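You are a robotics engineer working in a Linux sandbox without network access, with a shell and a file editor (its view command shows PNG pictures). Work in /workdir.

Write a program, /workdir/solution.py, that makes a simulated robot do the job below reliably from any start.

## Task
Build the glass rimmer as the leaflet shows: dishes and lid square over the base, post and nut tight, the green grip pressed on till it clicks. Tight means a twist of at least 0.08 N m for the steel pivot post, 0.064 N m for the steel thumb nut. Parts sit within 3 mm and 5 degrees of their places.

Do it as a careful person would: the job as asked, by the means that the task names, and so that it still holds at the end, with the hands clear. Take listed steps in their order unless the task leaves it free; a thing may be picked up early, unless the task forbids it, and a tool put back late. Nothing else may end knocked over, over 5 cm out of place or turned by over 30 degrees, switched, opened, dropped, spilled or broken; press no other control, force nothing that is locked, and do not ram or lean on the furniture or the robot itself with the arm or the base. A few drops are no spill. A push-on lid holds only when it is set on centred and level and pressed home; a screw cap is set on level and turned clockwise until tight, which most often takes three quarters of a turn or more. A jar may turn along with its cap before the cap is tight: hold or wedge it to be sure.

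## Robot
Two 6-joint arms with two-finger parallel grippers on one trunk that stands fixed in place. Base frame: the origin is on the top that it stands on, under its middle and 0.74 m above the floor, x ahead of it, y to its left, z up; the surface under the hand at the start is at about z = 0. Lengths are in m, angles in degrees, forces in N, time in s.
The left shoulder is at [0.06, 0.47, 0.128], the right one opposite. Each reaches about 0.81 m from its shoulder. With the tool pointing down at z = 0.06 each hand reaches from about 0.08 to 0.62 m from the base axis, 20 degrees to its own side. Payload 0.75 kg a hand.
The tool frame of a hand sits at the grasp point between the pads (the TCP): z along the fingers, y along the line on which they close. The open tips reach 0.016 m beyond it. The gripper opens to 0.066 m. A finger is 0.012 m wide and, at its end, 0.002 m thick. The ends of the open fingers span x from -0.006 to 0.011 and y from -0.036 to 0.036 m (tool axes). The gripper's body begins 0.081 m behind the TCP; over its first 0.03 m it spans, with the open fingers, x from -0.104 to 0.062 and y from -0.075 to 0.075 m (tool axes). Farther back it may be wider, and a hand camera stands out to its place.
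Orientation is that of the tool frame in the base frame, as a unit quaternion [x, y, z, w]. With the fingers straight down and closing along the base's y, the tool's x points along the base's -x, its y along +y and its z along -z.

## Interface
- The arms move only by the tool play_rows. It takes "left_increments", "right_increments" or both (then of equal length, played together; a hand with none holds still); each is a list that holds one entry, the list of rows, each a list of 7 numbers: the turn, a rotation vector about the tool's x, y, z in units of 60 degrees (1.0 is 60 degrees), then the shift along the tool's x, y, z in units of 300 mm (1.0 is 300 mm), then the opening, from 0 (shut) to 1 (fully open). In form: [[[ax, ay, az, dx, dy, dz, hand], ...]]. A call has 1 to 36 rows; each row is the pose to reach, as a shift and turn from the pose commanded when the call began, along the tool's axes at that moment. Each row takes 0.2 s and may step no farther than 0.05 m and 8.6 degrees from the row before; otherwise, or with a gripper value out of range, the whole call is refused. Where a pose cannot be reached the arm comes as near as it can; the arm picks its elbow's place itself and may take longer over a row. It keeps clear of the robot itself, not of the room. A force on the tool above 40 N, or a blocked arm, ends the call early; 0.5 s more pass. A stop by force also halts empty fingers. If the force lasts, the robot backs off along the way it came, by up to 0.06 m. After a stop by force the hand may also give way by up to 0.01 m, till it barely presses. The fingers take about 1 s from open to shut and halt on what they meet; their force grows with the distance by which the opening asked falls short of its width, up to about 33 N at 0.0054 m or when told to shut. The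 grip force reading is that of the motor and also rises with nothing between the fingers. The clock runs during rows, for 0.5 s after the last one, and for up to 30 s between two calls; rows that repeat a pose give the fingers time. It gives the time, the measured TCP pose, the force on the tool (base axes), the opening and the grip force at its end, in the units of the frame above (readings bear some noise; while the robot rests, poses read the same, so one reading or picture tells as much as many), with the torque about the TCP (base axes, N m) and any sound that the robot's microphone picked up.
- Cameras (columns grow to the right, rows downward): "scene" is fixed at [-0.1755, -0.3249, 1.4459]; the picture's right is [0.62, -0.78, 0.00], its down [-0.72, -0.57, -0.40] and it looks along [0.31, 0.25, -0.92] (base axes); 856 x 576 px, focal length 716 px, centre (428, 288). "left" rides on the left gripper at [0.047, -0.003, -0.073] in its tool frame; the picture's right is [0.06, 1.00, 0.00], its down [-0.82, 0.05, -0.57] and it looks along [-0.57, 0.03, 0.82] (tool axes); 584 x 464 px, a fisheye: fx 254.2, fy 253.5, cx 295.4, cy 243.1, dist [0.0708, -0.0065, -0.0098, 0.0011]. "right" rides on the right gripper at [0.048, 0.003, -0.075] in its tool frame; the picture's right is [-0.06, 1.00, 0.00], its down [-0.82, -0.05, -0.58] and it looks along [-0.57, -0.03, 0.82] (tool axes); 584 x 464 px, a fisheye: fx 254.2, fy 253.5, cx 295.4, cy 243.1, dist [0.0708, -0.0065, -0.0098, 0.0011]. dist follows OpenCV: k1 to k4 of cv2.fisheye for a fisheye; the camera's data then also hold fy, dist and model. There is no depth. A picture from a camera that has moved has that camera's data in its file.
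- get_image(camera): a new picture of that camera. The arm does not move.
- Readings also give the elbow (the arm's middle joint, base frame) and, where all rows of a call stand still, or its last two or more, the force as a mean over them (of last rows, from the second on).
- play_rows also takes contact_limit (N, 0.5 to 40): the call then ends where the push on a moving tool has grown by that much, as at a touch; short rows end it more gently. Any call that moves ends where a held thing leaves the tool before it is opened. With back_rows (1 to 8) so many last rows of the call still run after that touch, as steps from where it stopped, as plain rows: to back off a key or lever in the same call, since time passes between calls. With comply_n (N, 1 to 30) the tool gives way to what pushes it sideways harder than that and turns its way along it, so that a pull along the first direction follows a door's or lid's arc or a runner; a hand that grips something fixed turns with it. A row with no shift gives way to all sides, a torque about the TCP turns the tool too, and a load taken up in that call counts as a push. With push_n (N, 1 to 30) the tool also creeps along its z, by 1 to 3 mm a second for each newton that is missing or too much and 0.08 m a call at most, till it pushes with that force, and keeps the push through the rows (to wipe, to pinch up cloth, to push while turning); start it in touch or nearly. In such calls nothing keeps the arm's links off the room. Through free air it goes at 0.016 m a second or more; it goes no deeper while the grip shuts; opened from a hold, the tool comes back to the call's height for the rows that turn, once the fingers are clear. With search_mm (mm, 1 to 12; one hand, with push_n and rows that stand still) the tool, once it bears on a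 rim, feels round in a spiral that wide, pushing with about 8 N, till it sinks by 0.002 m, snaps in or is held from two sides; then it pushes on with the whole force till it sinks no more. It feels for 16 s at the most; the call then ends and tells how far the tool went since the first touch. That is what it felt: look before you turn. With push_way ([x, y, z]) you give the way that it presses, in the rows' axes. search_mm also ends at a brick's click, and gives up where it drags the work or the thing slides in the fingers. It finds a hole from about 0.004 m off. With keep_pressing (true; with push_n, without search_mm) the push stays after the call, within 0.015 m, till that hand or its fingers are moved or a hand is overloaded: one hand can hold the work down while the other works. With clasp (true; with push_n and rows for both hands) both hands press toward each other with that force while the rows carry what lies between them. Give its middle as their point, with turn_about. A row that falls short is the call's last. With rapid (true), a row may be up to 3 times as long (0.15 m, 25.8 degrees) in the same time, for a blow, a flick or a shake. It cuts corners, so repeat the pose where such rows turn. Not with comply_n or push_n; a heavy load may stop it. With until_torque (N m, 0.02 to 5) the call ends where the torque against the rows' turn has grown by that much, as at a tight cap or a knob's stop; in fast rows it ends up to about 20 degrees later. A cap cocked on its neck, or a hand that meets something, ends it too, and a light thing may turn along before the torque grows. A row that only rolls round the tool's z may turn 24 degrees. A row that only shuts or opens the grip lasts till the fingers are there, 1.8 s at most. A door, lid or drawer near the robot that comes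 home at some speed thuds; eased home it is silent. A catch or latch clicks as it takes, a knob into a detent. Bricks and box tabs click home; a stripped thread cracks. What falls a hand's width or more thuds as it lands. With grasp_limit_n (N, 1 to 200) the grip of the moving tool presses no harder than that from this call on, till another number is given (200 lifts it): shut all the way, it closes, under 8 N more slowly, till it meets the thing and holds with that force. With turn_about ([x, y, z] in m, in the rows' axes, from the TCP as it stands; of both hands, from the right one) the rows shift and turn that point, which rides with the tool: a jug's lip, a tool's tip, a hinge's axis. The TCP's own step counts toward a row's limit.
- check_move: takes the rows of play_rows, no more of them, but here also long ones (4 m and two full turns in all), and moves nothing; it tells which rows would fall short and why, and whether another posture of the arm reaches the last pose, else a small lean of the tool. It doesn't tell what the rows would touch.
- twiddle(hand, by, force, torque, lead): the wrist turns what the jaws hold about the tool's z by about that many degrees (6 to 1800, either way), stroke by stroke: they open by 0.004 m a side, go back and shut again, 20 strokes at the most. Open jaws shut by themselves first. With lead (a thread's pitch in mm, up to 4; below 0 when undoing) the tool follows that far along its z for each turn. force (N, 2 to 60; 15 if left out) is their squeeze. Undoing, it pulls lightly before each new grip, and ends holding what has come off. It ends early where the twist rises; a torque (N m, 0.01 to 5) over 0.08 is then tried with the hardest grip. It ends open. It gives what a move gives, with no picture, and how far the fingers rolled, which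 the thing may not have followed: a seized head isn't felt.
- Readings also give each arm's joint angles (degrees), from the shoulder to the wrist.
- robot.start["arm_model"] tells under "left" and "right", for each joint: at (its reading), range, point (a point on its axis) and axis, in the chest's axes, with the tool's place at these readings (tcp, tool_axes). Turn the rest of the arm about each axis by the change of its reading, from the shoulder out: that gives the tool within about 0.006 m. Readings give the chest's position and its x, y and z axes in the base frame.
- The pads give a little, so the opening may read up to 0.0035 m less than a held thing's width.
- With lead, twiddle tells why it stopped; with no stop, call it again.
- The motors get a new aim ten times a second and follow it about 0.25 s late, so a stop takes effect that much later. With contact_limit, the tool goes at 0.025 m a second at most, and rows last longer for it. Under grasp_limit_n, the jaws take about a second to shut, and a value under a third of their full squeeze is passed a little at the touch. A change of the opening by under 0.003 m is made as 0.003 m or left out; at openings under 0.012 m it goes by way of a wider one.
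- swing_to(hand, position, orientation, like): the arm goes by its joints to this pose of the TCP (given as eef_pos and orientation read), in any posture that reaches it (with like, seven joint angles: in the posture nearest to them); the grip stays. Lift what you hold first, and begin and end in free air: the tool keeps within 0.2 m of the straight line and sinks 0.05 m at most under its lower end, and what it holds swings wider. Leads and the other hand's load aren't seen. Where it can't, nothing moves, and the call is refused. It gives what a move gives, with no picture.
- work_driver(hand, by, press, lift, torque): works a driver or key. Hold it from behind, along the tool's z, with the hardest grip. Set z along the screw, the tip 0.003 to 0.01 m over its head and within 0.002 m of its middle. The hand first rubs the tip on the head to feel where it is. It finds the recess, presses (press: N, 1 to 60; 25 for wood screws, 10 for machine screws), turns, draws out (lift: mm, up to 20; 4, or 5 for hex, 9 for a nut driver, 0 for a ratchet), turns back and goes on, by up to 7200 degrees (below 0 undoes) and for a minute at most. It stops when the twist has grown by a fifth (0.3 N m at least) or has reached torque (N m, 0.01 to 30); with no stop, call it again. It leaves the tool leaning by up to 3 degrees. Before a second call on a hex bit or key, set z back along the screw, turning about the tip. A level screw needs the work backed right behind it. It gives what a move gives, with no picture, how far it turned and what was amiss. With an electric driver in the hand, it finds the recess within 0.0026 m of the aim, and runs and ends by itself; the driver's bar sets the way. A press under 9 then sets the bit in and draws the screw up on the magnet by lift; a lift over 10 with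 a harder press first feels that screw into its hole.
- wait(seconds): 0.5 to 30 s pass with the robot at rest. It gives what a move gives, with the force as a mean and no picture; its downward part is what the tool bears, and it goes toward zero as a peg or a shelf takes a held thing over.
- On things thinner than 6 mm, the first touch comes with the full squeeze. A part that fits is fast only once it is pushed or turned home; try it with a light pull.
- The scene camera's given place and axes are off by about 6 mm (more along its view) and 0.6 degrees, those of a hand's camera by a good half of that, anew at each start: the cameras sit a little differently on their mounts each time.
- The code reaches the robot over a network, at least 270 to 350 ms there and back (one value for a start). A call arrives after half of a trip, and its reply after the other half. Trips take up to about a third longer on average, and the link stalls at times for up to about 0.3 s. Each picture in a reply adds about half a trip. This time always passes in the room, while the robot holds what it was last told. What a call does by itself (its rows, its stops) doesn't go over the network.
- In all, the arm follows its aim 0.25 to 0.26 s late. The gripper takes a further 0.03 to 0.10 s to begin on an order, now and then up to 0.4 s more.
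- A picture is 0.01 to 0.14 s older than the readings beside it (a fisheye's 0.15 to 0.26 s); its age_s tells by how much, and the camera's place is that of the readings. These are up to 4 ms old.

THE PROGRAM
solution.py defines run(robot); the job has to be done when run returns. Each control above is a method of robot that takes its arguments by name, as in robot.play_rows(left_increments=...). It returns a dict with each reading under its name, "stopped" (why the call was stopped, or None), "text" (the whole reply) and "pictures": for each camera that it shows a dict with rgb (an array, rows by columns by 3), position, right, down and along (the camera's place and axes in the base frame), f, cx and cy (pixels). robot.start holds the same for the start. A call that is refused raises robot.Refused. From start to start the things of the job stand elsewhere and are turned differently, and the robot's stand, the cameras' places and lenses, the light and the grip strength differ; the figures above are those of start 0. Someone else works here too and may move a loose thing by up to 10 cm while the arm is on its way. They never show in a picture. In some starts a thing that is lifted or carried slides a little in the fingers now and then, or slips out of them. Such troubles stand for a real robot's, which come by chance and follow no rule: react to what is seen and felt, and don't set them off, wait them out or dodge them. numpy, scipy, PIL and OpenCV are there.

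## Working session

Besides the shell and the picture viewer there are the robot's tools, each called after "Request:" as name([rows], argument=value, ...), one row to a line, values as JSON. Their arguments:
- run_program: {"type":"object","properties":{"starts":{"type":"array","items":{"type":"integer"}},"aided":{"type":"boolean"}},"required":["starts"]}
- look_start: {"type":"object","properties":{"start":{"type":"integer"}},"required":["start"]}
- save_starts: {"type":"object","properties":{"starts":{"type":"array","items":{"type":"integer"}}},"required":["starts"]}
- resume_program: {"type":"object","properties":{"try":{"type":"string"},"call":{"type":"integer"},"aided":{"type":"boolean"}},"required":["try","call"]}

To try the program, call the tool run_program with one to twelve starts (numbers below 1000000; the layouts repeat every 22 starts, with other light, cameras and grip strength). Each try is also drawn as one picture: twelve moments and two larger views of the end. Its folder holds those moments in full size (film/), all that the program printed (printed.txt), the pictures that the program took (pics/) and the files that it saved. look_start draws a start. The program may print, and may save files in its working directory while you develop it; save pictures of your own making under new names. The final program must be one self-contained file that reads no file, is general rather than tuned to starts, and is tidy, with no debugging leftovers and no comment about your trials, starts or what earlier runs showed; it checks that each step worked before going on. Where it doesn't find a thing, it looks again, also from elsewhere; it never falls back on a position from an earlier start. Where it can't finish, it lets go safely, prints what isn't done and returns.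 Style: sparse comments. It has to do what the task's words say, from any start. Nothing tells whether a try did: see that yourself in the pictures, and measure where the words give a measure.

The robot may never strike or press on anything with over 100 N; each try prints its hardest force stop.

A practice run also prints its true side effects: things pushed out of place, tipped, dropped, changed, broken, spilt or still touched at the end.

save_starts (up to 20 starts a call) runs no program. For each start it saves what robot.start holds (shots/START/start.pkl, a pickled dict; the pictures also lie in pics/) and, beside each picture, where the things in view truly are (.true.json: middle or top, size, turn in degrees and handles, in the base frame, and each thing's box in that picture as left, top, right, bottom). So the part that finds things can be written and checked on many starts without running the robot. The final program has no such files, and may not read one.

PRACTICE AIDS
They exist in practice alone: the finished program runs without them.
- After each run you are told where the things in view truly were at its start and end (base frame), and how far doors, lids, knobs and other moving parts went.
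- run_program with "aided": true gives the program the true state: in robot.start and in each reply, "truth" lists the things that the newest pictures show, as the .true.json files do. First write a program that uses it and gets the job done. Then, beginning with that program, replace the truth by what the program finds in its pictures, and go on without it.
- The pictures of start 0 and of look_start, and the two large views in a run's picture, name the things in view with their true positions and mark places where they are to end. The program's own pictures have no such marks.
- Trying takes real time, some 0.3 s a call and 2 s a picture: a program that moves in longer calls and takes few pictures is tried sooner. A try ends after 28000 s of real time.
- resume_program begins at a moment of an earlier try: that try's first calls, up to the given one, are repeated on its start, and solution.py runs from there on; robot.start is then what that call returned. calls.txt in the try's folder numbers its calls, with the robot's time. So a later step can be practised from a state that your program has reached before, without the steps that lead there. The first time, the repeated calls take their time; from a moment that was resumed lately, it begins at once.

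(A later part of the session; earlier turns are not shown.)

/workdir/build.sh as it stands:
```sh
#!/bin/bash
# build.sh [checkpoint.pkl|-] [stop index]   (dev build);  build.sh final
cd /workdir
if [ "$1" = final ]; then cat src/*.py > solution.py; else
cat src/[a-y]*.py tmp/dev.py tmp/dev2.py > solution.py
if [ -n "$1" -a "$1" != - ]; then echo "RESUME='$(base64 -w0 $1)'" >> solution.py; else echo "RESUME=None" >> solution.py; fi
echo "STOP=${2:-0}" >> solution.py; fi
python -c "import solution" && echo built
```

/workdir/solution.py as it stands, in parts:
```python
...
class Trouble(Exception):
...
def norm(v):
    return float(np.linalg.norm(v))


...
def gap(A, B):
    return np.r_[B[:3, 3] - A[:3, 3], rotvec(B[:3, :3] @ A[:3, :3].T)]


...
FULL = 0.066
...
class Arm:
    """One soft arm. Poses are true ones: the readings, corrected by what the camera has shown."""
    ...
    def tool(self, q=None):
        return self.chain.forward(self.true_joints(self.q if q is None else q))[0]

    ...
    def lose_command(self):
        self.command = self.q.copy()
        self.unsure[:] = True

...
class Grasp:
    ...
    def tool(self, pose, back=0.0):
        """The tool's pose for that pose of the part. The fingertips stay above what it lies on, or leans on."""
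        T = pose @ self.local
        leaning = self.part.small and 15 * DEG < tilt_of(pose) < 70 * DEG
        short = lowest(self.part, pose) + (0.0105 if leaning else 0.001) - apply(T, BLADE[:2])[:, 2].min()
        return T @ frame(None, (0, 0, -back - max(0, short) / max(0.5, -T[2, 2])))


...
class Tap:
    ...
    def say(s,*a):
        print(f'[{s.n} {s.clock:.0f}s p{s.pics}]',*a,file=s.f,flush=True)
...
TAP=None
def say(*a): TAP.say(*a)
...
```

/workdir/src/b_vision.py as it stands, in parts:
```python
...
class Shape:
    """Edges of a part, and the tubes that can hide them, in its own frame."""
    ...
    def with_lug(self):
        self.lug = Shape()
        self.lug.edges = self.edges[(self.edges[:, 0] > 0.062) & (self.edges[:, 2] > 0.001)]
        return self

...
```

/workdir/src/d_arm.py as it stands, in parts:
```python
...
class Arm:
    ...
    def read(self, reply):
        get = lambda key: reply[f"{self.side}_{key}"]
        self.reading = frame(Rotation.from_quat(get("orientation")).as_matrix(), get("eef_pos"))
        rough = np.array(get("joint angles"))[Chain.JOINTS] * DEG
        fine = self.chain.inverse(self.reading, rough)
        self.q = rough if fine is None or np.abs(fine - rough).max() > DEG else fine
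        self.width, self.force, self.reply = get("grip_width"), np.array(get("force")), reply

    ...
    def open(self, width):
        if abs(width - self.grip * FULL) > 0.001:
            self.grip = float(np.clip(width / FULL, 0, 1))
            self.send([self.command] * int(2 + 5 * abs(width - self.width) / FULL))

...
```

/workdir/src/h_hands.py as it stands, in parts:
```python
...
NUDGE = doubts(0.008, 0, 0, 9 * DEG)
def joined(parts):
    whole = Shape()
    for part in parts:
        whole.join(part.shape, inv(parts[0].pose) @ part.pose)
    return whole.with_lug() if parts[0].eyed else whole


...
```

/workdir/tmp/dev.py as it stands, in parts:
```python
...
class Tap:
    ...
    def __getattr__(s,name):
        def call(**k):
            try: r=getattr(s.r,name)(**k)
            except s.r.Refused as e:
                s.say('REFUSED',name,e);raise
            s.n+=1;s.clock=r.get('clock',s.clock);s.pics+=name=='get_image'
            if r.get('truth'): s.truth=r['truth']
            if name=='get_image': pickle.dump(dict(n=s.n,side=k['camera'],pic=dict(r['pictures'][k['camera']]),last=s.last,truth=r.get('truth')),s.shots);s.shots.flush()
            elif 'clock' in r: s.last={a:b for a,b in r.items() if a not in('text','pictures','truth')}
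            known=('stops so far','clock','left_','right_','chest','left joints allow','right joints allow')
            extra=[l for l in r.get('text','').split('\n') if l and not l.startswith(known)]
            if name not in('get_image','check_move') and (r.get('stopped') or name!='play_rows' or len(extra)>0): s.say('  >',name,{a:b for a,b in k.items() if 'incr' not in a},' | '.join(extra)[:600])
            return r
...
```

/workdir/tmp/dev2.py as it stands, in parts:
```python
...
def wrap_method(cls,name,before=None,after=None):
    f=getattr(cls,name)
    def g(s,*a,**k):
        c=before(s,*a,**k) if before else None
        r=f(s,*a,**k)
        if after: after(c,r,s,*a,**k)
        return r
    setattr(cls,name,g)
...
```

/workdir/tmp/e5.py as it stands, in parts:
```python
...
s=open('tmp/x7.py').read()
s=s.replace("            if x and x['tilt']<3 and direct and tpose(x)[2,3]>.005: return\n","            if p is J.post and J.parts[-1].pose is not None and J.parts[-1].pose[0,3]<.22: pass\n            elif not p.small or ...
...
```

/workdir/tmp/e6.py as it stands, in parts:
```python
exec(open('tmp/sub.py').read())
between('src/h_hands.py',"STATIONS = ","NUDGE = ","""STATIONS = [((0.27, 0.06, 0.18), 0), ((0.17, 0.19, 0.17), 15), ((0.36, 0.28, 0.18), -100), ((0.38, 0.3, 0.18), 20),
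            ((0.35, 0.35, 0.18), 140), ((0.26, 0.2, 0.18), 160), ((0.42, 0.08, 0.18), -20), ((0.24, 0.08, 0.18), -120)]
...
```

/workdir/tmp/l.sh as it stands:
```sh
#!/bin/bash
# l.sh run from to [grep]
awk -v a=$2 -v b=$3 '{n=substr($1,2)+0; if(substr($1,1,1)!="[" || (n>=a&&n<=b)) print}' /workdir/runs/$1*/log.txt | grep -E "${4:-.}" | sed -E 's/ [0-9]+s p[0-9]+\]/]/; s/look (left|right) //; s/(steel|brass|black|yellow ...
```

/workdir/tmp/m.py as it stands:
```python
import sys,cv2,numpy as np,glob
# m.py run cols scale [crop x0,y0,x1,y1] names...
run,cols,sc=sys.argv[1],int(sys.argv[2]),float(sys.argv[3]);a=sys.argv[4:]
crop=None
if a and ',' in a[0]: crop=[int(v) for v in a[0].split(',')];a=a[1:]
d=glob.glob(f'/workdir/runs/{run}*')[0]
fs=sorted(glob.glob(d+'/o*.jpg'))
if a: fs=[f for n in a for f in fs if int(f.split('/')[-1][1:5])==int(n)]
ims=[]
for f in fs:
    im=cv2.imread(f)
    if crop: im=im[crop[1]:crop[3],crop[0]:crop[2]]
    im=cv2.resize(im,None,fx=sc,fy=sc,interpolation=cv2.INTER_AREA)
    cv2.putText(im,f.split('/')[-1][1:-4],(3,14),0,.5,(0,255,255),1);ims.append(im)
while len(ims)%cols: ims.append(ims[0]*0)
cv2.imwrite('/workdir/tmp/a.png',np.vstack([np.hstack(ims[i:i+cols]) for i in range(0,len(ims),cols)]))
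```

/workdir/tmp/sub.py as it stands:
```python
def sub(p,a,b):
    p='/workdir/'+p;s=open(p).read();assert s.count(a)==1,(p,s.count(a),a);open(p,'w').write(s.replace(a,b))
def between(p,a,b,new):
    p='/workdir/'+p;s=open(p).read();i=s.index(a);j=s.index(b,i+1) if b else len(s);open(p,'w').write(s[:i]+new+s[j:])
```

Request:
resume_program(try="042_start98", call=1039, aided=true)

```text
start 98: the program ran to its end; ended at 2735 s after 244 calls; force stops 0; side effects: none; picture: runs/043_start98/film.png
truly, at the start (base frame, m): black rimmer base middle [0.285, -0.008, 0.013], turned -63.0 degrees; yellow sponge ring middle [0.508, -0.421, 0.018], turned 109.0 degrees; white salt dish middle [0.105, -0.265, 0.011], turned 94.0 degrees; brass spacer middle [0.291, 0.186, 0.015], turned 142.0 degrees; pink sugar dish middle [0.418, 0.382, 0.02], turned 81.0 degrees; brass spacer middle [0.297, 0.264, 0.015], turned -119.0 degrees; red spice dish middle [0.27, 0.385, 0.02], turned -90.0 degrees; brass spacer middle [0.238, 0.233, 0.015], turned 180.0 degrees; black rimmer lid middle [0.469, -0.224, 0.022], turned 112.0 degrees; steel pivot post middle [0.323, -0.422, 0.062], turned -179.0 degrees; steel thumb nut middle [0.383, 0.221, 0.018], turned 108.0 degrees; green lid grip middle [0.185, -0.453, 0.014], turned -89.0 degrees; left rimmer board middle [0.348, 0.328, 0.005], turned -90.0 degrees; right rimmer board middle [0.361, -0.327, 0.011], turned -89.0 degrees; rimmer leaflet middle [0.616, 0.383, 0.133], turned -90.0 degrees
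truly, at the end (base frame, m): black rimmer base middle [0.246, 0.003, 0.013], turned 163.0 degrees; white salt dish middle [0.248, 0.003, 0.037], turned 163.0 degrees; brass spacer middle [0.187, 0.021, 0.086], turned 57.0 degrees; pink sugar dish middle [0.248, 0.002, 0.059], turned 163.0 degrees; brass spacer middle [0.187, 0.02, 0.042], turned 145.0 degrees; red spice dish middle [0.248, 0.003, 0.081], turned 163.0 degrees; brass spacer middle [0.187, 0.021, 0.064], turned -21.0 degrees; black rimmer lid middle [0.247, 0.002, 0.105], turned 163.0 degrees; steel pivot post middle [0.187, 0.021, 0.061], turned 21.0 degrees; steel thumb nut middle [0.187, 0.021, 0.109], turned -27.0 degrees; green lid grip middle [0.445, -0.079, 0.014], turned 31.0 degrees; left rimmer board middle [0.359, 0.323, 0.005], turned -89.0 degrees; right rimmer board middle [0.364, -0.324, 0.011], turned -90.0 degrees; rimmer leaflet middle [0.616, 0.383, 0.133], turned -90.0 degrees
Trouble: the green grip isn't where it was.
Trouble: the green grip isn't where it was.
Trouble: the green grip isn't where it was.
Trouble: the green grip isn't where it was.
Trouble: the green grip isn't where it was.
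Trouble: the green grip isn't where it was.
Trouble: the green grip isn't where it was.
Trouble: the green grip isn't where it was.
EXC
```

```bash
cd /workdir && W=170 tmp/l.sh 043_start98 1039 1190 | grep -v settle | sed -E "s/\['_run.*'attempt',//" | head -70
```

```text
[1039] == checkpoint grip
[1039] FIT grip cpu 1
[1039] INSPECT grip
[1050] NOTE grip 0.60 [196 -451 11.] err [0.5 1.8 -2.5] 90/88
[1053] see grip 0.50 s1.00 d [-0.1 -0.5 0.2] err [0.5 1.5 -2.3] 90/88 
[1053] ENDS [-1 -0 0.] err [0.5 1.5 -2.3] 90/88
[1056] TAKE right grip STAGE yaw 0 lean 20 [5 -10 150 3 61 5.]
[1062] see grip 0.53 s1.00 d [0.5 -0.6 1.2] err [1 0.9 -1.1] 90/88 
[1064] see grip 0.56 s1.00 d [0.1 -0.3 0.1] err [1.1 0.5 -1 ] 90/88 
[1069] see grip 0.63 s1.00 d [0.1 -0 0.8] err [1.2 0.5 -0.2] 90/88 
[1070] width 0.0265 33.0
[1071] held grip 0.52/0.51 s0.68 d [0.4 -0.1 0.2][-0 0 -0.]err [0.8 0.1 -0.3] 90/88
[1073] held grip 0.61/0.63 s0.66 d [0.8 0 -0.5][-0 0 0.]err [0.4 0.2 0.6] 90/88
[1073] SET DOWN grip
[1079] held grip 0.50/0.54 s0.66 d [0.6 0 -0.6][0 0 0.]err [-0.2 0 3.3] 89/88
[1080] push [2 -1.5 3.3][0.1 -0.4 -0.4][5.2 8.6 7 ] 16.9
[1081] push [2 -1.4 6.6][-0.2 -0.7 -0.3][-9.6 -14.8 5.3] 16.7
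[1082] let go
[1083] INSPECT grip
[1092] NOTE grip 0.51 [440 -71 12.] err [0.3 -1.1 -1.5] 90/88
[1096] see grip 0.61 s1.00 d [-0.6 1.6 2.3] err [-0.3 0.5 0.8] 90/88 
[1096] ENDS [0.5 -0.9 0 ] err [-0.3 0.5 0.8] 90/88
[1096] TAKE right grip STAGE yaw 120 lean 40 [31 45 69 44 71 -104.]
[1100] see grip 0.00/0.00 s0.00 MISS d [0 0 0.] err [-0.3 0.5 0.8] 90/88 
[1100] TROUBLE the grip isn't where it was ['build', 'attempt', 'fit', 'fit_grip', 'pick', 'take', 'look']
[1105] == checkpoint grip
[1105] FIT grip cpu 15
[1105] INSPECT grip
[1112] NOTE grip 0.58 [440 -70 15.] err [-0.5 0.6 0.8] 90/88
[1115] see grip 0.63 s1.00 d [0.1 0.4 0.5] err [-0.4 1 1.3] 90/88 
[1115] ENDS [0.5 -0.9 0 ] err [-0.4 1 1.3] 90/88
[1115] TAKE right grip STAGE yaw 119 lean 40 [31 45 69 44 71 -104.]
[1119] see grip 0.00/0.00 s0.00 MISS d [0 0 0.] err [-0.4 1 1.3] 90/88 
[1119] TROUBLE the grip isn't where it was ['build', 'attempt', 'fit', 'fit_grip', 'pick', 'take', 'look']
[1124] == checkpoint grip
[1124] FIT grip cpu 19
[1124] INSPECT grip
[1130] NOTE grip 0.59 [440 -69 15.] err [-0.6 0.8 0.5] 90/88
[1133] see grip 0.68 s1.00 d [0.1 0.4 0.5] err [-0.5 1.2 1.1] 90/88 
[1133] ENDS [0.5 -0.9 0 ] err [-0.5 1.2 1.1] 90/88
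[1133] TAKE right grip STAGE yaw 119 lean 40 [31 45 69 44 70 -104.]
[1137] see grip 0.00/0.00 s0.00 MISS d [0 0 0.] err [-0.5 1.2 1.1] 90/88 
[1137] TROUBLE the grip isn't where it was ['build', 'attempt', 'fit', 'fit_grip', 'pick', 'take', 'look']
[1141] SURVEY right ((0.27, 0.06, 0.18), 0)
[1145] see base 0.60 s0.38 0 0 0 0 0 0 0 0 0 71 0 d [-0.3 -0.7 0 ] err [-1 -0.7 0.2] yaw 0.8 skews 0.2 -0.3 0.2 -0.6
[1145] NOTE grip 0.53 [450 -89 13.] err [0.2 -0.6 -1.3] 90/88
[1145] SURVEY right ((0.17, 0.19, 0.17), 15)
[1148] see base 0.61 s0.31 56 0 0 0 0 0 0 0 0 68 0 d [0.1 0 0 ] err [-0.9 -0.7 0.2] yaw 0.8 skews 0.2 -0.3 0.2 -0.6
[1148] SURVEY right ((0.36, 0.28, 0.18), -100)
[1150] SURVEY right ((0.38, 0.3, 0.18), 20)
[1152] SURVEY right ((0.35, 0.35, 0.18), 140)
[1155] SURVEY right ((0.26, 0.2, 0.18), 160)
[1157] SURVEY left ((0.27, 0.06, 0.18), 0)
[1160] see base 0.52 s0.67 52 0 0 62 0 0 0 43 0 63 0 d [-0.3 0.2 0 ] err [-1.1 -0.5 0.2] yaw 0.7 skews 0.2 -0.3 0.2 -0.6
[1160] SURVEY left ((0.17, 0.19, 0.17), 15)
[1162] SURVEY left ((0.36, 0.28, 0.18), -100)
[1164] SURVEY left ((0.38, 0.3, 0.18), 20)
[1166] SURVEY left ((0.35, 0.35, 0.18), 140)
[1169] SURVEY left ((0.26, 0.2, 0.18), 160)
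[1172] == checkpoint grip
[1172] FIT grip cpu 25
[1172] INSPECT grip
[1178] NOTE grip 0.56 [439 -69 14.] err [-0.8 1 -0.1] 90/88
[1181] see grip 0.64 s1.00 d [0.3 0.5 0.8] err [-0.5 1.5 0.7] 90/88 
[1181] ENDS [0.5 -0.9 0 ] err [-0.5 1.5 0.7] 90/88
[1181] TAKE right grip STAGE yaw 120 lean 40 [31 46 68 44 71 -104.]
[1185] see grip 0.00/0.00 s0.00 MISS d [0 0 0.] err [-0.5 1.5 0.7] 90/88 
[1185] TROUBLE the grip isn't where it was ['build', 'attempt', 'fit', 'fit_grip', 'pick', 'take', 'look']
[1189] == checkpoint grip
[1189] FIT grip cpu 28
```

```bash
cd /workdir && python tmp/m.py 043_start98 3 0.4 1053 1096 1100 && grep -E "^(1097|1098|1099|1100) " runs/043_start98/poses.txt | cut -c1-200
```

```text
1097 r 3 [ 474.4 -130.9   78.4] z [-0.4 -0.6] cmd [ 4.9 -1.4 11.2] dq [-0.05, -0.16, 0.11, -0.03, -0.2, 0.05] lead [-0.29, -0.92, -0.49, -0.42, -0.06, 0.25] F [ 1.   0.5 -3.2] w 0.046
1098 r 11 [ 463.9 -112.2   68.8] z [-18.3  31.6] cmd [ 3.  -2.1  7.7] dq [-11.47, 0.84, 9.31, 40.89, -5.42, -21.89] lead [-0.37, -1.03, 0.37, 0.12, -0.4, -0.33] F [15.6  8.8 -1.7] w 0.046
1099 r 4 [ 464.4 -111.2   62.8] z [-17.6  32.2] cmd [ 1.4 -3.5 -5.2] dq [-0.01, -0.04, 1.38, 0.66, -1.87, -1.5] lead [-0.38, 0.61, -0.12, -0.16, 0.27, 0.07] F [2.9 2.9 3.4] w 0.046
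```

View /workdir/tmp/a.png

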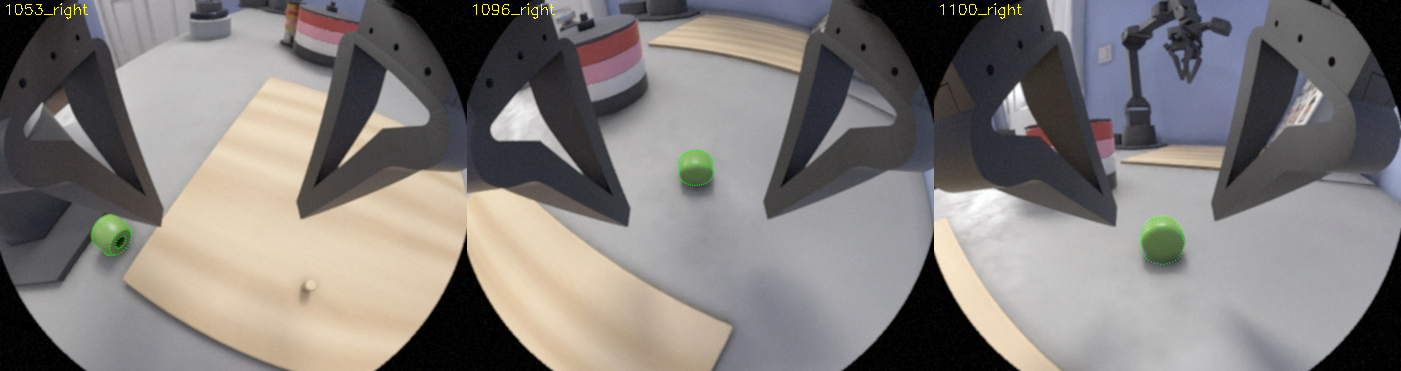

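```bash
cd /workdir && cat > tmp/e1.py <<'E'
exec(open('tmp/sub.py').read())
sub('src/h_hands.py','''    whole = Shape()
    for part in parts:''','''    if len(parts) == 1:
        return parts[0].shape
    whole = Shape()
    for part in parts:''')
sub('src/h_hands.py','return whole.with_lug() if parts[0].eyed else whole','return whole.with_lug()')
E
python tmp/e1.py; ./build.sh runs/043_start98/ck_grip_1105.pkl
```

```text
built
```

Request:
resume_program(try="043_start98", call=1105, aided=true)

```text
start 98: the program ran to its end; ended at 2675 s after 208 calls; force stops 0; side effects: none; picture: runs/044_start98/film.png
truly, at the start (base frame, m): black rimmer base middle [0.285, -0.008, 0.013], turned -63.0 degrees; yellow sponge ring middle [0.508, -0.421, 0.018], turned 109.0 degrees; white salt dish middle [0.105, -0.265, 0.011], turned 94.0 degrees; brass spacer middle [0.291, 0.186, 0.015], turned 142.0 degrees; pink sugar dish middle [0.418, 0.382, 0.02], turned 81.0 degrees; brass spacer middle [0.297, 0.264, 0.015], turned -119.0 degrees; red spice dish middle [0.27, 0.385, 0.02], turned -90.0 degrees; brass spacer middle [0.238, 0.233, 0.015], turned 180.0 degrees; black rimmer lid middle [0.469, -0.224, 0.022], turned 112.0 degrees; steel pivot post middle [0.323, -0.422, 0.062], turned -179.0 degrees; steel thumb nut middle [0.383, 0.221, 0.018], turned 108.0 degrees; green lid grip middle [0.185, -0.453, 0.014], turned -89.0 degrees; left rimmer board middle [0.348, 0.328, 0.005], turned -90.0 degrees; right rimmer board middle [0.361, -0.327, 0.011], turned -89.0 degrees; rimmer leaflet middle [0.616, 0.383, 0.133], turned -90.0 degrees
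truly, at the end (base frame, m): black rimmer base middle [0.246, 0.003, 0.013], turned 163.0 degrees; white salt dish middle [0.248, 0.003, 0.037], turned 163.0 degrees; brass spacer middle [0.187, 0.021, 0.086], turned 58.0 degrees; pink sugar dish middle [0.248, 0.002, 0.059], turned 163.0 degrees; brass spacer middle [0.187, 0.021, 0.042], turned 145.0 degrees; red spice dish middle [0.248, 0.004, 0.081], turned 164.0 degrees; brass spacer middle [0.187, 0.021, 0.064], turned -21.0 degrees; black rimmer lid middle [0.248, 0.004, 0.105], turned 164.0 degrees; steel pivot post middle [0.187, 0.021, 0.061], turned 21.0 degrees; steel thumb nut middle [0.187, 0.021, 0.109], turned -27.0 degrees; green lid grip middle [0.265, -0.001, 0.118], turned -87.0 degrees; left rimmer board middle [0.359, 0.323, 0.005], turned -89.0 degrees; right rimmer board middle [0.364, -0.324, 0.011], turned -90.0 degrees; rimmer leaflet middle [0.616, 0.383, 0.133], turned -90.0 degrees
built
```

```bash
cd /workdir; W=170 tmp/l.sh 044_start98 1105 1400 'TROUBLE|BUILT|FIT|LOST|SKEWS|NUDGE|THERE|NOTE|TAKE|SET|rolls|  >|held.*grip|push|width|MATE|ENDS' | sed -E "s/\['_run.*'attempt',//" | head -70
```

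```text
[1105] FIT grip cpu 1
[1112] NOTE grip 0.58 [439 -69 14.] err [-0.8 0.8 0.4] 90/88
[1115] ENDS [0.5 -0.9 0 ] err [-0.6 1.2 0.7] 90/88
[1115] TAKE right grip STAGE yaw 119 lean 40 [31 45 69 44 71 -104.]
[1124] width 0.0269 32.5
[1125] held grip 0.54/0.53 s0.65 d [-0.4 0 -0.5][-0 0 -0.]err [-0.3 0.8 2.4] 90/88
[1127] held grip 0.63/0.63 s0.67 d [-0.7 -0.1 0.7][-0 0 -0.]err [-0.7 1.9 2.1] 90/88
[1127] SET DOWN grip
[1132] held grip 0.53/0.55 s0.69 d [0.2 0 -0.2][-0 0 -0.]err [1.3 -0.6 2.7] 20/19
[1133] push [-0.6 -0 1.6][0.2 0.3 -0 ][-0.7 -2.2 6.1] 5.4
[1134] push [-0.4 0.3 3.3][0.2 0.1 0.1][2.4 -1.4 9.8] 5.4
[1140] NOTE grip 0.49 [400 -71 -3.] err [0.2 -3.3 -3.5]
[1140] ENDS [-0 0 1.] err [0.2 -3.3 -3.5]
[1140] TAKE right grip direct yaw -69 lean 0 [49 41 69 1 71 119.]
[1148] width 0.026 33.1
[1149] held grip 0.37/0.40 s0.57 d [0 0 0.][-0 0 0.]err [-0.4 -1.1 0.1]
[1151] held grip 0.37/0.46 s0.55 d [-2.4 -0.1 2.5][0 -0 -0.]err [0.4 -3.6 -2 ]
[1154] held grip 0.44/0.60 s0.54 d [3.2 0.1 -5.4][0 0 -0.]err [-1.1 -1.3 3.1]
[1154] MATE grip 0.118
[1164] held grip 0.65/0.65 s0.55 d [0.1 0 -0.1][-0 0 0.]err [-1.4 -0.9 2.1]
[1165] push [1.1 1.4 10.9][0.8 -0.8 0.4][4.5 13.2 5.6] 119.8
[1175] held grip 0.66/0.66 s0.55 d [0.1 0.1 -0.1][0 0 0.]err [-1.1 -0.1 2.7]
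[1184] held grip 0.67/0.67 s0.54 d [-0.1 -0.1 0.2][-0 0 -0.]err [-1.5 -0.5 2.3]
[1193] held grip 0.63/0.64 s0.55 d [0.1 0 -0.1][0 -0 0.]err [-0.8 -0.3 2.2]
[1194] push [1.4 0.6 9.6][0.6 -0.7 0.2][2.8 6.4 13.8] 118.5
[1199] held grip 0.68/0.68 s0.54 d [-0.1 -0 -0 ][0 -0 -0.]err [-0.8 -0.1 1.8] 0/2
[1200] push [1.1 0.4 9.5][0.7 -0.6 0.2][2.3 5.5 13.7] 118.5
[1206] held grip 0.68/0.68 s0.54 d [0 0 -0.3][0 -0 0.]err [-0.7 0.1 1.8] 1/3
[1207] push [2.2 2 11.1][1 -0.8 0 ][4.5 12.1 7.4] 120.0
[1214] held grip 0.65/0.65 s0.54 d [-0 -0 0.][0 0 -0.]err [-1.3 0.7 2.1] 0/2
[1215] push [0.9 1.1 9.5][0.6 -0.7 -0 ][2.3 7.8 13.9] 118.4
[1220] held grip 0.69/0.69 s0.54 d [-0.1 -0 0.1][0 0 -0.]err [-0.8 0.5 1.7] 0/2
[1226] held grip 0.68/0.69 s0.54 d [0.1 -0 -0.1][0 -0 -0.]err [-0.7 0.6 2.3] 0/2
[1227] push [1.7 0.9 2.3][0.3 -0.6 0.3][2.6 9.5 8.9] 111.3
[1235] push [0 0.5 5.5][0.6 -0.7 -0 ][6.1 14.3 5.2] None
[1240] > play_rows {} heard: snap
[1247] SKEWS [-0.2, -0.2, -0.1, -4.6] true [0.4 -0.3 0.4 -3.1]
[1257] NUDGE lid 3.0 3.1
[1262] SKEWS [-0.2, -0.8, -0.6, -2.6] true [0.4 -0.3 0.4 -0.7]
[1272] NUDGE lid -0.6 -0.4
[1277] SKEWS [0.2, -0.2, 1.9, -0.1] true [0.4 -0.3 2.2 1.3]
[1289] NUDGE red dish 3.0 3.4
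[1294] SKEWS [-0.2, -0.6, 0.3, -1.2] true [0.4 -0.3 0.6 0.2]
[1305] NUDGE lid -0.5 -0.0
[1310] SKEWS [-0.2, -0.6, 0.9, -0.6] true [0.4 -0.3 1.3 1.3]
[1313] BUILT [0.4, -0.3, 1.3, 1.3]
```

```bash
cd /workdir && for d in runs/03[5-9]* runs/04*; do grep -h "SKEWS" $d/log.txt 2>/dev/null | sed -E "s/\[[0-9]+ [0-9]+s p[0-9]+\] SKEWS//" | sed "s#^#${d:5} #" ; done | head -70
```

```text
035_start14  [0.0, -0.2, -0.6, -0.2] true [ 0.4 -0.5 -0.5 -0.5]
035_start18  [0.2, 0.6, 0.2, 0.0] true [0.4 1.1 0.3 1. ]
035_start21  [-0.4, 0.0, -0.2, -0.2] true [ 0.1  0.1 -0.3 -0.6]
038_start44  [-0.4, -0.8, -0.8, -1.6] true [ 0.3 -0.7 -0.7 -1.4]
038_start44  [-0.4, -0.8, -0.8, -1.4] true [ 0.3 -0.7 -0.7 -1.4]
038_start44  [-0.4, -1.0, 0.0, -0.4] true [ 0.3 -0.7  0.3 -0.7]
038_start47  [-0.0, -1.8, -0.6, -0.8] true [ 1.1 -1.4  0.2  1.1]
038_start47  [-0.6, -1.6, -0.4, 0.4] true [ 1.1 -0.7  0.2  1.1]
038_start47  [0.4, 0.4, 1.6, 1.8] true [1.1 0.9 2.  2.6]
038_start47  [0.2, 0.6, 0.4, 1.4] true [1.1 0.9 1.1 1.8]
038_start47  [0.6, 0.8, 0.4, 1.6] true [1.1 0.9 0.9 1.1]
038_start47  [1.2, 1.2, -0.4, -1.0] true [ 1.1  0.9 -0.9 -0. ]
038_start47  [0.8, 0.6, -1.2, -0.2] true [ 0.4  0.2 -0.9 -0.9]
038_start47  [0.4, 0.4, -0.4, 0.6] true [ 0.4  0.2 -0.2 -0. ]
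038_start48  [-1.2, -0.4, -0.6, -0.8] true [0.  0.7 0.7 0.9]
038_start48  [0.4, 1.2, 0.8, 0.8] true [0.3 1.7 1.  0.9]
038_start48  [-0.4, -0.2, -0.4, -0.6] true [0.3 0.7 0.  0. ]
038_start53  [0.4, 0.0, 1.2, -0.2] true [ 0.9 -0.6  0.8 -0.4]
038_start53  [0.8, -0.2, 1.2, -0.2] true [ 0.9 -0.6  0.8 -0.4]
038_start53  [1.4, 0.0, 0.4, -1.2] true [ 0.9 -0.6  0.3 -1.5]
038_start53  [-0.8, -1.2, -0.8, -2.2] true [-0.6 -1.4 -1.2 -2.4]
038_start53  [0.0, -1.2, -1.0, -2.2] true [-0.6 -1.4 -1.2 -2.4]
038_start53  [-0.2, 0.4, 0.6, -0.4] true [-0.6  0.3  0.3 -0.6]
040_start103  [0.4, -0.2, 0.0, -0.8] true [0.8 0.1 0.8 0.2]
040_start104  [0.2, 0.0, -0.2, -3.2] true [ 0.7  0.7  0.  -2.7]
040_start104  [1.2, 0.8, 0.6, -1.8] true [ 0.7  0.7  0.  -1.8]
040_start104  [0.0, 0.0, -0.4, -2.4] true [ 0.7  0.   0.  -1.8]
040_start104  [0.4, 0.0, 0.6, 0.2] true [0.7 0.  0.9 0. ]
040_start105  [0.2, -0.4, -0.6, -2.4] true [ 0.4 -0.3 -0.5 -2.5]
040_start105  [-0.4, -0.4, -0.6, -1.0] true [ 0.4 -0.3 -0.5 -0.7]
040_start89  [-0.6, -0.4, -0.8, -0.8] true [-0.2 -0.  -0.4 -0.2]
040_start90  [-0.2, -0.6, -0.8, -0.8] true [-0.8 -0.1 -0.8 -0.8]
040_start93  [-1.2, -1.2, -0.2, -2.0] true [-0.4 -1.2  0.4 -1.6]
040_start93  [-0.8, -1.0, 0.0, -1.8] true [-0.4 -1.2  0.4 -1.6]
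040_start93  [-0.6, -0.8, 0.4, -0.6] true [-0.4 -1.2  0.4 -0.6]
040_start95  [0.4, 0.0, -0.6, -1.2] true [ 0.6  0.6 -0.3 -0.5]
040_start95  [0.2, -0.2, -0.8, -1.4] true [ 0.6  0.6 -0.3 -0.5]
040_start95  [0.4, 0.0, 0.4, -0.6] true [0.6 0.6 0.6 0.4]
040_start96  [-0.2, -0.2, -0.2, -0.2] true [0.4 0.4 0.4 0.4]
040_start99  [-0.4, -1.0, 1.0, -1.2] true [ 0.6 -0.5  1.1 -1.4]
040_start99  [-0.4, -1.0, 1.0, -2.0] true [ 0.6 -0.5  1.1 -1.4]
040_start99  [-0.2, -1.0, 1.2, -0.2] true [ 0.6 -0.5  1.1  0.2]
040_start99  [-0.4, -0.8, 0.6, -0.4] true [ 0.6 -0.5  1.1 -0. ]
044_start98  [-0.2, -0.2, -0.1, -4.6] true [ 0.4 -0.3  0.4 -3.1]
044_start98  [-0.2, -0.8, -0.6, -2.6] true [ 0.4 -0.3  0.4 -0.7]
044_start98  [0.2, -0.2, 1.9, -0.1] true [ 0.4 -0.3  2.2  1.3]
044_start98  [-0.2, -0.6, 0.3, -1.2] true [ 0.4 -0.3  0.6  0.2]
044_start98  [-0.2, -0.6, 0.9, -0.6] true [ 0.4 -0.3  1.3  1.3]
```

```bash
cd /workdir && ./build.sh runs/040_start94/ck_dish_521.pkl 9
```

```text
built
```

Request:
resume_program(try="040_start94", call=521, aided=true)

```text
start 94: the program ran to its end; ended at 1425 s after 149 calls; force stops 0; side effects: none; picture: runs/045_start94/film.png
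truly, at the start (base frame, m): black rimmer base middle [0.208, -0.01, 0.013], turned -30.0 degrees; yellow sponge ring middle [0.458, -0.414, 0.018], turned 88.0 degrees; white salt dish middle [0.209, -0.275, 0.02], turned 94.0 degrees; brass spacer middle [0.212, 0.243, 0.015], turned 97.0 degrees; pink sugar dish middle [0.413, 0.383, 0.02], turned -90.0 degrees; brass spacer middle [0.282, 0.277, 0.015], turned 161.0 degrees; red spice dish middle [0.251, 0.471, 0.02], turned 85.0 degrees; brass spacer middle [0.378, 0.183, 0.015], turned -53.0 degrees; black rimmer lid middle [0.457, -0.25, 0.022], turned 79.0 degrees; steel pivot post middle [0.301, -0.47, 0.062], turned 176.0 degrees; steel thumb nut middle [0.405, 0.26, 0.018], turned -15.0 degrees; green lid grip middle [0.37, -0.445, 0.019], turned -98.0 degrees; left rimmer board middle [0.334, 0.326, 0.005], turned -90.0 degrees; right rimmer board middle [0.347, -0.378, 0.011], turned -94.0 degrees; rimmer leaflet middle [0.612, 0.385, 0.133], turned -87.0 degrees
truly, at the end (base frame, m): black rimmer base middle [0.246, -0.003, 0.013], turned -172.0 degrees; white salt dish middle [0.248, -0.002, 0.037], turned -172.0 degrees; brass spacer middle [0.184, -0.012, 0.086], turned 152.0 degrees; pink sugar dish middle [0.248, -0.003, 0.059], turned -173.0 degrees; brass spacer middle [0.185, -0.012, 0.064], turned 82.0 degrees; red spice dish middle [0.248, -0.004, 0.081], turned -172.0 degrees; brass spacer middle [0.185, -0.012, 0.042], turned -127.0 degrees; black rimmer lid middle [0.457, -0.25, 0.022], turned 79.0 degrees; steel pivot post middle [0.184, -0.012, 0.061], turned 178.0 degrees; steel thumb nut middle [0.405, 0.26, 0.018], turned -15.0 degrees; green lid grip middle [0.369, -0.445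, 0.019], turned -98.0 degrees; right rimmer board middle [0.347, -0.378, 0.011], turned -94.0 degrees; left rimmer board middle [0.334, 0.326, 0.005], turned -90.0 degrees
Trouble: the red dish is nowhere to be seen.
```

```bash
cd /workdir && ./build.sh runs/040_start101/ck_dish_790.pkl 8
```

```text
built
```

Request:
resume_program(try="040_start101", call=790, aided=true)

```text
start 101: the program ran to its end; ended at 1871 s after 73 calls; force stops 1, the hardest at 40 N; side effects: none; picture: runs/046_start101/film.png
truly, at the start (base frame, m): black rimmer base middle [0.264, 0.031, 0.013], turned -106.0 degrees; yellow sponge ring middle [0.476, -0.45, 0.018], turned 32.0 degrees; white salt dish middle [0.132, -0.295, 0.016], turned -177.0 degrees; brass spacer middle [0.359, 0.19, 0.015], turned 30.0 degrees; pink sugar dish middle [0.426, 0.385, 0.02], turned -90.0 degrees; brass spacer middle [0.331, 0.26, 0.015], turned 28.0 degrees; red spice dish middle [0.263, 0.444, 0.02], turned 175.0 degrees; brass spacer middle [0.188, 0.189, 0.012], turned -144.0 degrees; black rimmer lid middle [0.397, -0.232, 0.022], turned -17.0 degrees; steel pivot post middle [0.307, -0.433, 0.062], turned -177.0 degrees; steel thumb nut middle [0.27, 0.185, 0.018], turned 17.0 degrees; green lid grip middle [0.359, -0.455, 0.019], turned -8.0 degrees; left rimmer board middle [0.348, 0.328, 0.005], turned -90.0 degrees; rimmer leaflet middle [0.616, 0.383, 0.133], turned -90.0 degrees; right rimmer board middle [0.341, -0.336, 0.011], turned -87.0 degrees
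truly, at the end (base frame, m): black rimmer base middle [0.256, -0.005, 0.013], turned -180.0 degrees; white salt dish middle [0.258, -0.004, 0.037], turned -179.0 degrees; brass spacer middle [0.194, -0.004, 0.042], turned -159.0 degrees; pink sugar dish middle [0.258, -0.005, 0.059], turned 180.0 degrees; brass spacer middle [0.331, 0.26, 0.015], turned 28.0 degrees; red spice dish middle [0.257, -0.005, 0.081], turned 180.0 degrees; brass spacer middle [0.194, -0.005, 0.064], turned -150.0 degrees; black rimmer lid middle [0.397, -0.231, 0.022], turned -17.0 degrees; steel pivot post middle [0.194, -0.005, 0.061], turned 87.0 degrees; steel thumb nut middle [0.27, 0.185, 0.018], turned 17.0 degrees; green lid grip middle [0.358, -0.455, 0.019], turned -8.0 degrees; right rimmer board middle [0.341, -0.336, 0.011], turned -87.0 degrees; left rimmer board middle [0.348, 0.328, 0.005], turned -90.0 degrees
```

```bash
cd /workdir && cat > tmp/v.sh <<'E'
#!/bin/bash
# v.sh run from to [extra]
W=${W:-150} /workdir/tmp/l.sh $1 $2 $3 "TROUBLE|BUILT|FIT|LOST|SKEWS|NUDGE|THERE|NOTE|TAKE|SET|ENDS|DROP|  >${4:+|$4}" | sed -E "s/\['_run.*'attempt',//; s/\['build', 'attempt', //; s/'//g" | grep -v "J.build"
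E
chmod +x tmp/v.sh; tmp/v.sh 045_start94 521 700 SURVEY; echo; tmp/v.sh 046_start101 790 900 'push|MATE|width'
```

```text
[521] FIT red dish cpu 1
[521] SURVEY left ((0.38, 0.3, 0.18), 20)
[525] SURVEY left ((0.36, 0.28, 0.18), -100)
[527] SURVEY left ((0.35, 0.35, 0.18), 140)
[530] SURVEY left ((0.26, 0.2, 0.18), 160)
[533] SURVEY left ((0.42, 0.08, 0.18), -20)
[536] SURVEY left ((0.17, 0.19, 0.17), 15)
[539] SURVEY left ((0.24, 0.08, 0.18), -120)
[541] SURVEY left ((0.27, 0.06, 0.18), 0)
[543] SURVEY right ((0.42, 0.08, 0.18), -20)
[546] SURVEY right ((0.27, 0.06, 0.18), 0)
[548] SURVEY right ((0.24, 0.08, 0.18), -120)
[550] SURVEY right ((0.26, 0.2, 0.18), 160)
[552] SURVEY right ((0.17, 0.19, 0.17), 15)
[555] SURVEY right ((0.36, 0.28, 0.18), -100)
[557] SURVEY right ((0.38, 0.3, 0.18), 20)
[559] SURVEY right ((0.35, 0.35, 0.18), 140)
[561] TROUBLE the red dish is nowhere to be seen  fit, fit, inspect, find]
[562] FIT red dish cpu 43
[562] SURVEY left ((0.38, 0.3, 0.18), 20)
[564] SURVEY left ((0.36, 0.28, 0.18), -100)
[566] SURVEY left ((0.35, 0.35, 0.18), 140)
[569] SURVEY left ((0.26, 0.2, 0.18), 160)
[572] SURVEY left ((0.42, 0.08, 0.18), -20)
[576] SURVEY left ((0.17, 0.19, 0.17), 15)
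[578] SURVEY left ((0.24, 0.08, 0.18), -120)
[580] SURVEY left ((0.27, 0.06, 0.18), 0)
[582] NOTE red dish 0.64 [291 2 79.] err [7.6 -1.8 -3.6] yaw 0.8 13/13
[584] NOTE red dish 0.62 [291 3 79.] err [7.5 -1 -3.8] yaw 0.6 13/13
[584] TAKE right red dish direct yaw 7 lean 13 [67 35 61 12 94 65.]
[620] FIT spacer cpu 71
[624] NOTE spacer 0.50 [222 241 9.] err [9.7 -1.7 0 ]
[624] TAKE left spacer direct yaw -48 lean 0 [55 -0 132 -2 50 5.]

[790] FIT red dish cpu 1
[795] NOTE red dish 0.55 [293 445 10.] err [12.1 2.6 0.7] yaw -0.8
[798] TAKE left red dish STAGE yaw -21 lean 0 [18 -10 142 5 52 1.]
[807] width 0.0024 33.5
[810] SET DOWN red dish
[815] push [1.8 1 -0.5][0.3 -0.5 0.7][1.7 -1.3 2.5] 1.5
[816] push [0.6 1.6 -1.7][0.4 -0.1 0.2][8.4 -9.3 -1.3] 0.3
[823] NOTE red dish 0.52 [442 39 -4.] err [8.1 -1.2 -3.8] yaw -0.7 4/0
[823] TAKE left red dish direct yaw -104 lean 4 [40 41 68 2 72 -59.]
[840] width 0.0282 33.6
[847] MATE red dish 0.1145
[853] push [2.8 0.4 1.5][-0 -0.9 0 ][1.1 -3.4 2.8] 107.0
[853] MATE red dish 0.1
[857] push [1.7 -0.4 1.9][0.2 -0.8 -0.4][0.3 -2.2 4 ] 92.9
[858] push [1.1 -0.5 4.1][-0.3 -0.2 0.4][0 -1.4 2.6] 79.0
[860] push [-0.6 0.2 3 ][-0.2 -0.2 0.2][2.1 -2.1 3.1] 72.0
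```

```bash
cd /workdir; for d in runs/03[5-9]* runs/040*; do grep -hE "  > play_rows" $d/log.txt 2>/dev/null | grep -viE "heard: snap$" | cut -c1-190 | sed "s#^#${d:5} #" | sed -E 's/ [0-9]+s p[0-9]+\]/]/; s/> play_rows//' ; done | head -50
```

```text
035_start18 [764]    {} stopped in row 1 (left hand): the held thing left the tool; the commanded pose is now the measured one
036_start10 [81]    {} right hand out of reach, approached as far as the arm can: row 5 (row 5: the arm would meet the robot's body; short by 0.005 m and 0.0 degrees)
036_start10 [82]    {} right hand out of reach, approached as far as the arm can: row 2 (row 2: the arm would meet the robot's body; short by 0.01 m and 1.0 degrees)
036_start10 [83]    {} right hand out of reach, approached as far as the arm can: row 1 (row 1: the arm would meet the robot's body; short by 0.005 m and 1.0 degrees)
036_start10 [86]    {} right hand out of reach, approached as far as the arm can: row 11 (row 11: the arm would meet the robot's body; short by 0.004 m and 1.0 degrees)
036_start10 [87]    {} right hand out of reach, approached as far as the arm can: row 2 (row 2: the arm would meet the robot's body; short by 0.004 m and 1.0 degrees)
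036_start10 [95]    {} right hand out of reach, approached as far as the arm can: row 11 (row 11: the arm would meet the robot's body; short by 0.006 m and 1.0 degrees)
036_start10 [96]    {} right hand out of reach, approached as far as the arm can: row 2 (row 2: the arm would meet the robot's body; short by 0.005 m and 1.0 degrees)
036_start4 [131]    {} stopped in row 6 (left hand): the held thing left the tool; the commanded pose is now the measured one
038_start44 [700]    {} stopped in row 8 (right hand): the held thing left the tool; the commanded pose is now the measured one
038_start47 [863]    {} stopped in row 1 (left hand): the held thing left the tool; the commanded pose is now the measured one
038_start54 [1]    {} head pan, tilt: [-2.7, 60.3]
038_start54 [2]    {} head pan, tilt: [-2.7, 60.3]
038_start54 [3]    {} head pan, tilt: [-2.7, 60.3]
038_start54 [5]    {} head pan, tilt: [-2.7, 60.3]
038_start54 [6]    {} head pan, tilt: [-2.7, 60.3]
038_start54 [8]    {} head pan, tilt: [-2.7, 60.3]
038_start54 [9]    {} head pan, tilt: [-2.7, 60.3]
038_start54 [10]    {} head pan, tilt: [-2.7, 60.3]
038_start54 [12]    {} head pan, tilt: [-2.7, 60.3]
038_start54 [13]    {} head pan, tilt: [-2.7, 60.3]
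038_start54 [14]    {} head pan, tilt: [-2.7, 60.3]
038_start54 [16]    {} head pan, tilt: [-2.7, 60.3]
038_start54 [17]    {} head pan, tilt: [-2.7, 60.3]
038_start54 [19]    {} head pan, tilt: [-2.7, 60.3]
038_start54 [21]    {} head pan, tilt: [-2.7, 60.3]
038_start54 [23]    {} head pan, tilt: [-2.7, 60.3]
038_start54 [24]    {} head pan, tilt: [-2.7, 60.3]
038_start54 [26]    {} head pan, tilt: [-2.7, 60.3]
038_start54 [27]    {} head pan, tilt: [-2.7, 60.3]
038_start54 [28]    {} head pan, tilt: [-2.7, 60.3]
038_start54 [29]    {} head pan, tilt: [-2.7, 60.3]
038_start54 [30]    {} head pan, tilt: [-2.7, 60.3]
038_start54 [32]    {} head pan, tilt: [-2.7, 60.3]
038_start54 [34]    {} head pan, tilt: [-2.7, 60.3]
038_start54 [36]    {} head pan, tilt: [-2.7, 60.3]
038_start54 [38]    {} head pan, tilt: [-2.7, 60.3]
038_start54 [40]    {} head pan, tilt: [-2.7, 60.3]
038_start54 [42]    {} head pan, tilt: [-2.7, 60.3]
038_start54 [44]    {} head pan, tilt: [-2.7, 60.3]
038_start54 [45]    {} head pan, tilt: [-2.7, 60.3]
038_start54 [47]    {} head pan, tilt: [-2.7, 60.3]
038_start54 [48]    {} head pan, tilt: [-2.7, 60.3]
038_start54 [49]    {} head pan, tilt: [-2.7, 60.3]
038_start54 [51]    {} head pan, tilt: [-2.7, 60.3]
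038_start54 [52]    {} head pan, tilt: [-2.7, 60.3]
038_start54 [53]    {} head pan, tilt: [-2.7, 60.3]
038_start54 [55]    {} head pan, tilt: [-2.7, 60.3]
038_start54 [56]    {} head pan, tilt: [-2.7, 60.3]
038_start54 [58]    {} head pan, tilt: [-2.7, 60.3]
```

```bash
cd /workdir && sed -i "s/known=('stops so far',/known=('stops so far','head pan',/" tmp/dev.py; for d in runs/03[5-9]* runs/040*; do grep -hE "left the tool;" $d/log.txt 2>/dev/null | grep -v TROUBLE | while read l; do n=$(echo "$l" | sed -E 's/^\[([0-9]+) .*/\1/'); p=$(awk -v n=$n '{k=substr($1,2)+0; if(k<=n && /TAKE/) t=$5" "$6" "$7" "$8} END{print t}' $d/log.txt); z=$(awk -v n=$n '$1<n {l=$0} END{print l}' $d/poses.txt | cut -d']' -f1); z2=$(awk -v n=$n '$1>n {print; exit}' $d/poses.txt | cut -d']' -f1); echo "${d:5} $n $(echo $l | grep -oE 'row [0-9]+') | $p | $z -> $z2"; done; done | sed -E 's/  */ /g'; grep -c "no longer" runs/040*/log.txt | tr '\n' ' '
```

```text
035_start18 764 row 1 | left steel nut direct | 754 l 4 [186.9 5.8 126.4 -> 765 l 3 [173. 3.4 128.9
036_start4 131 row 6 | left red dish direct | 129 l 8 [379.9 162.4 48.5 -> 132 l 5 [359.7 166.6 83.7
038_start44 700 row 8 | right black lid direct | 698 r 4 [ 398.8 -129. 26.7 -> 701 l 3 [316.9 300. 211.5
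038_start47 863 row 1 | left steel nut direct | 843 l 4 [190.5 37.1 125. -> 864 l 3 [193.2 39.6 128.1
040_start101 208 row 7 | right steel post direct | 206 r 8 [398.8 -76. 112.3 -> 209 l 3 [319.2 304. 213.5
040_start101 450 row 15 | right yellow sponge direct | 449 r 5 [ 440. -451. 83.4 -> 451 l 3 [318.7 301.5 211.6
040_start104 880 row 1 | left steel nut direct | 874 l 4 [182.7 10.1 124.3 -> 881 l 3 [169.2 8.3 123.8
040_start105 926 row 2 | left steel nut direct | 924 l 4 [182. 7.6 126.9 -> 927 l 3 [171.8 8.3 127.4
040_start90 415 row 7 | left brass spacer direct | 413 l 4 [190.2 215.1 28.8 -> 416 l 5 [188.1 218.2 81.1
040_start94 514 row 15 | left red dish direct | 513 l 15 [374.9 84.1 167.3 -> 515 l 4 [197.7 -12.4 172.5
040_start96 647 row 8 | right black lid direct | 645 r 4 [ 410.1 -283.8 29.3 -> 648 l 3 [320.2 297.8 214.6
040_start98 609 row 8 | left pink dish direct | 607 l 4 [426.7 442.4 28.2 -> 610 l 4 [425.6 441.7 82.8
runs/040_start101/log.txt:2 runs/040_start103/log.txt:0 runs/040_start104/log.txt:0 runs/040_start105/log.txt:0 runs/040_start89/log.txt:0 runs/040_start90/log.txt:1 runs/040_start93/log.txt:0 runs/040_start94/log.txt:1 runs/040_start95/log.txt:0 runs/040_start96/log.txt:1 runs/040_start98/log.txt:1 runs/040_start99/log.txt:0 
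```

```bash
cd /workdir && cat >> tmp/dev2.py <<'E'
# ---- practice drops
DROPS={};ARMED=[None]
def _plan_drops(J):
    rng=np.random.default_rng(int(abs(TAP.start['left_eef_pos'][0]*1e4+TAP.start['right_eef_pos'][1]*1e7))+SEED)
    weights=np.array([0,5,1.5,1,1,1,1,1,1,1.5,3,2.5])*[not p.done for p in J.parts]
    for i in rng.choice(12,min(INJECT,(weights>0).sum()),False,weights/weights.sum()):
        DROPS[J.parts[i]]=[('lift',1),('travel',rng.uniform(.2,.9)),('travel',rng.uniform(.2,.9)),('travel',1)][rng.integers(4)]
    say('DROPS',[(p.name,w,round(f,2)) for p,(w,f) in DROPS.items()])
def _arm(when):
    def f(s,*a,**k):
        arm=s if when=='lift' else a[0]
        ARMED[0]=arm.held in DROPS and DROPS[arm.held][0]==when
    return f
def _disarm(*a,**k): ARMED[0]=None
wrap_method(Arm,'rise',_arm('lift'),_disarm);wrap_method(Job,'bring',_arm('travel'),_disarm)
_send=Arm.send
def _dropping(s,commands,**k):
    if ARMED[0] and s.held in DROPS:
        when,f=DROPS[s.held]
        if when=='lift' or norm(gap(s.tool(),s.tool(commands[-1]))[:2])>.05:
            del DROPS[s.held];ARMED[0]=None
            _send(s,list(commands[:max(1,int(f*len(commands)))]))
            s.grip=min(1,(s.width+(.02 if s.held.soft else .008))/FULL);_send(s,[s.command]*5);s.grip=0.;_send(s,[s.command]*2);s.lose_command()
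            say('DROP',s.held.name,when,np.round((s.tool()@s.held.hold)[:3,3]*1e3));raise Trouble('dropped')
    _send(s,commands,**k)
Arm.send=_dropping
wrap_method(Job,'build',lambda s:INJECT and _plan_drops(s))
E
sed -i 's|echo "STOP=${2:-0}" >> solution.py|echo "STOP=${2:-0};INJECT=${INJECT:-0};SEED=${SEED:-0}" >> solution.py|' build.sh && INJECT=4 ./build.sh - && tail -2 solution.py
```

```text
built
RESUME=None
STOP=0;INJECT=4;SEED=0
```

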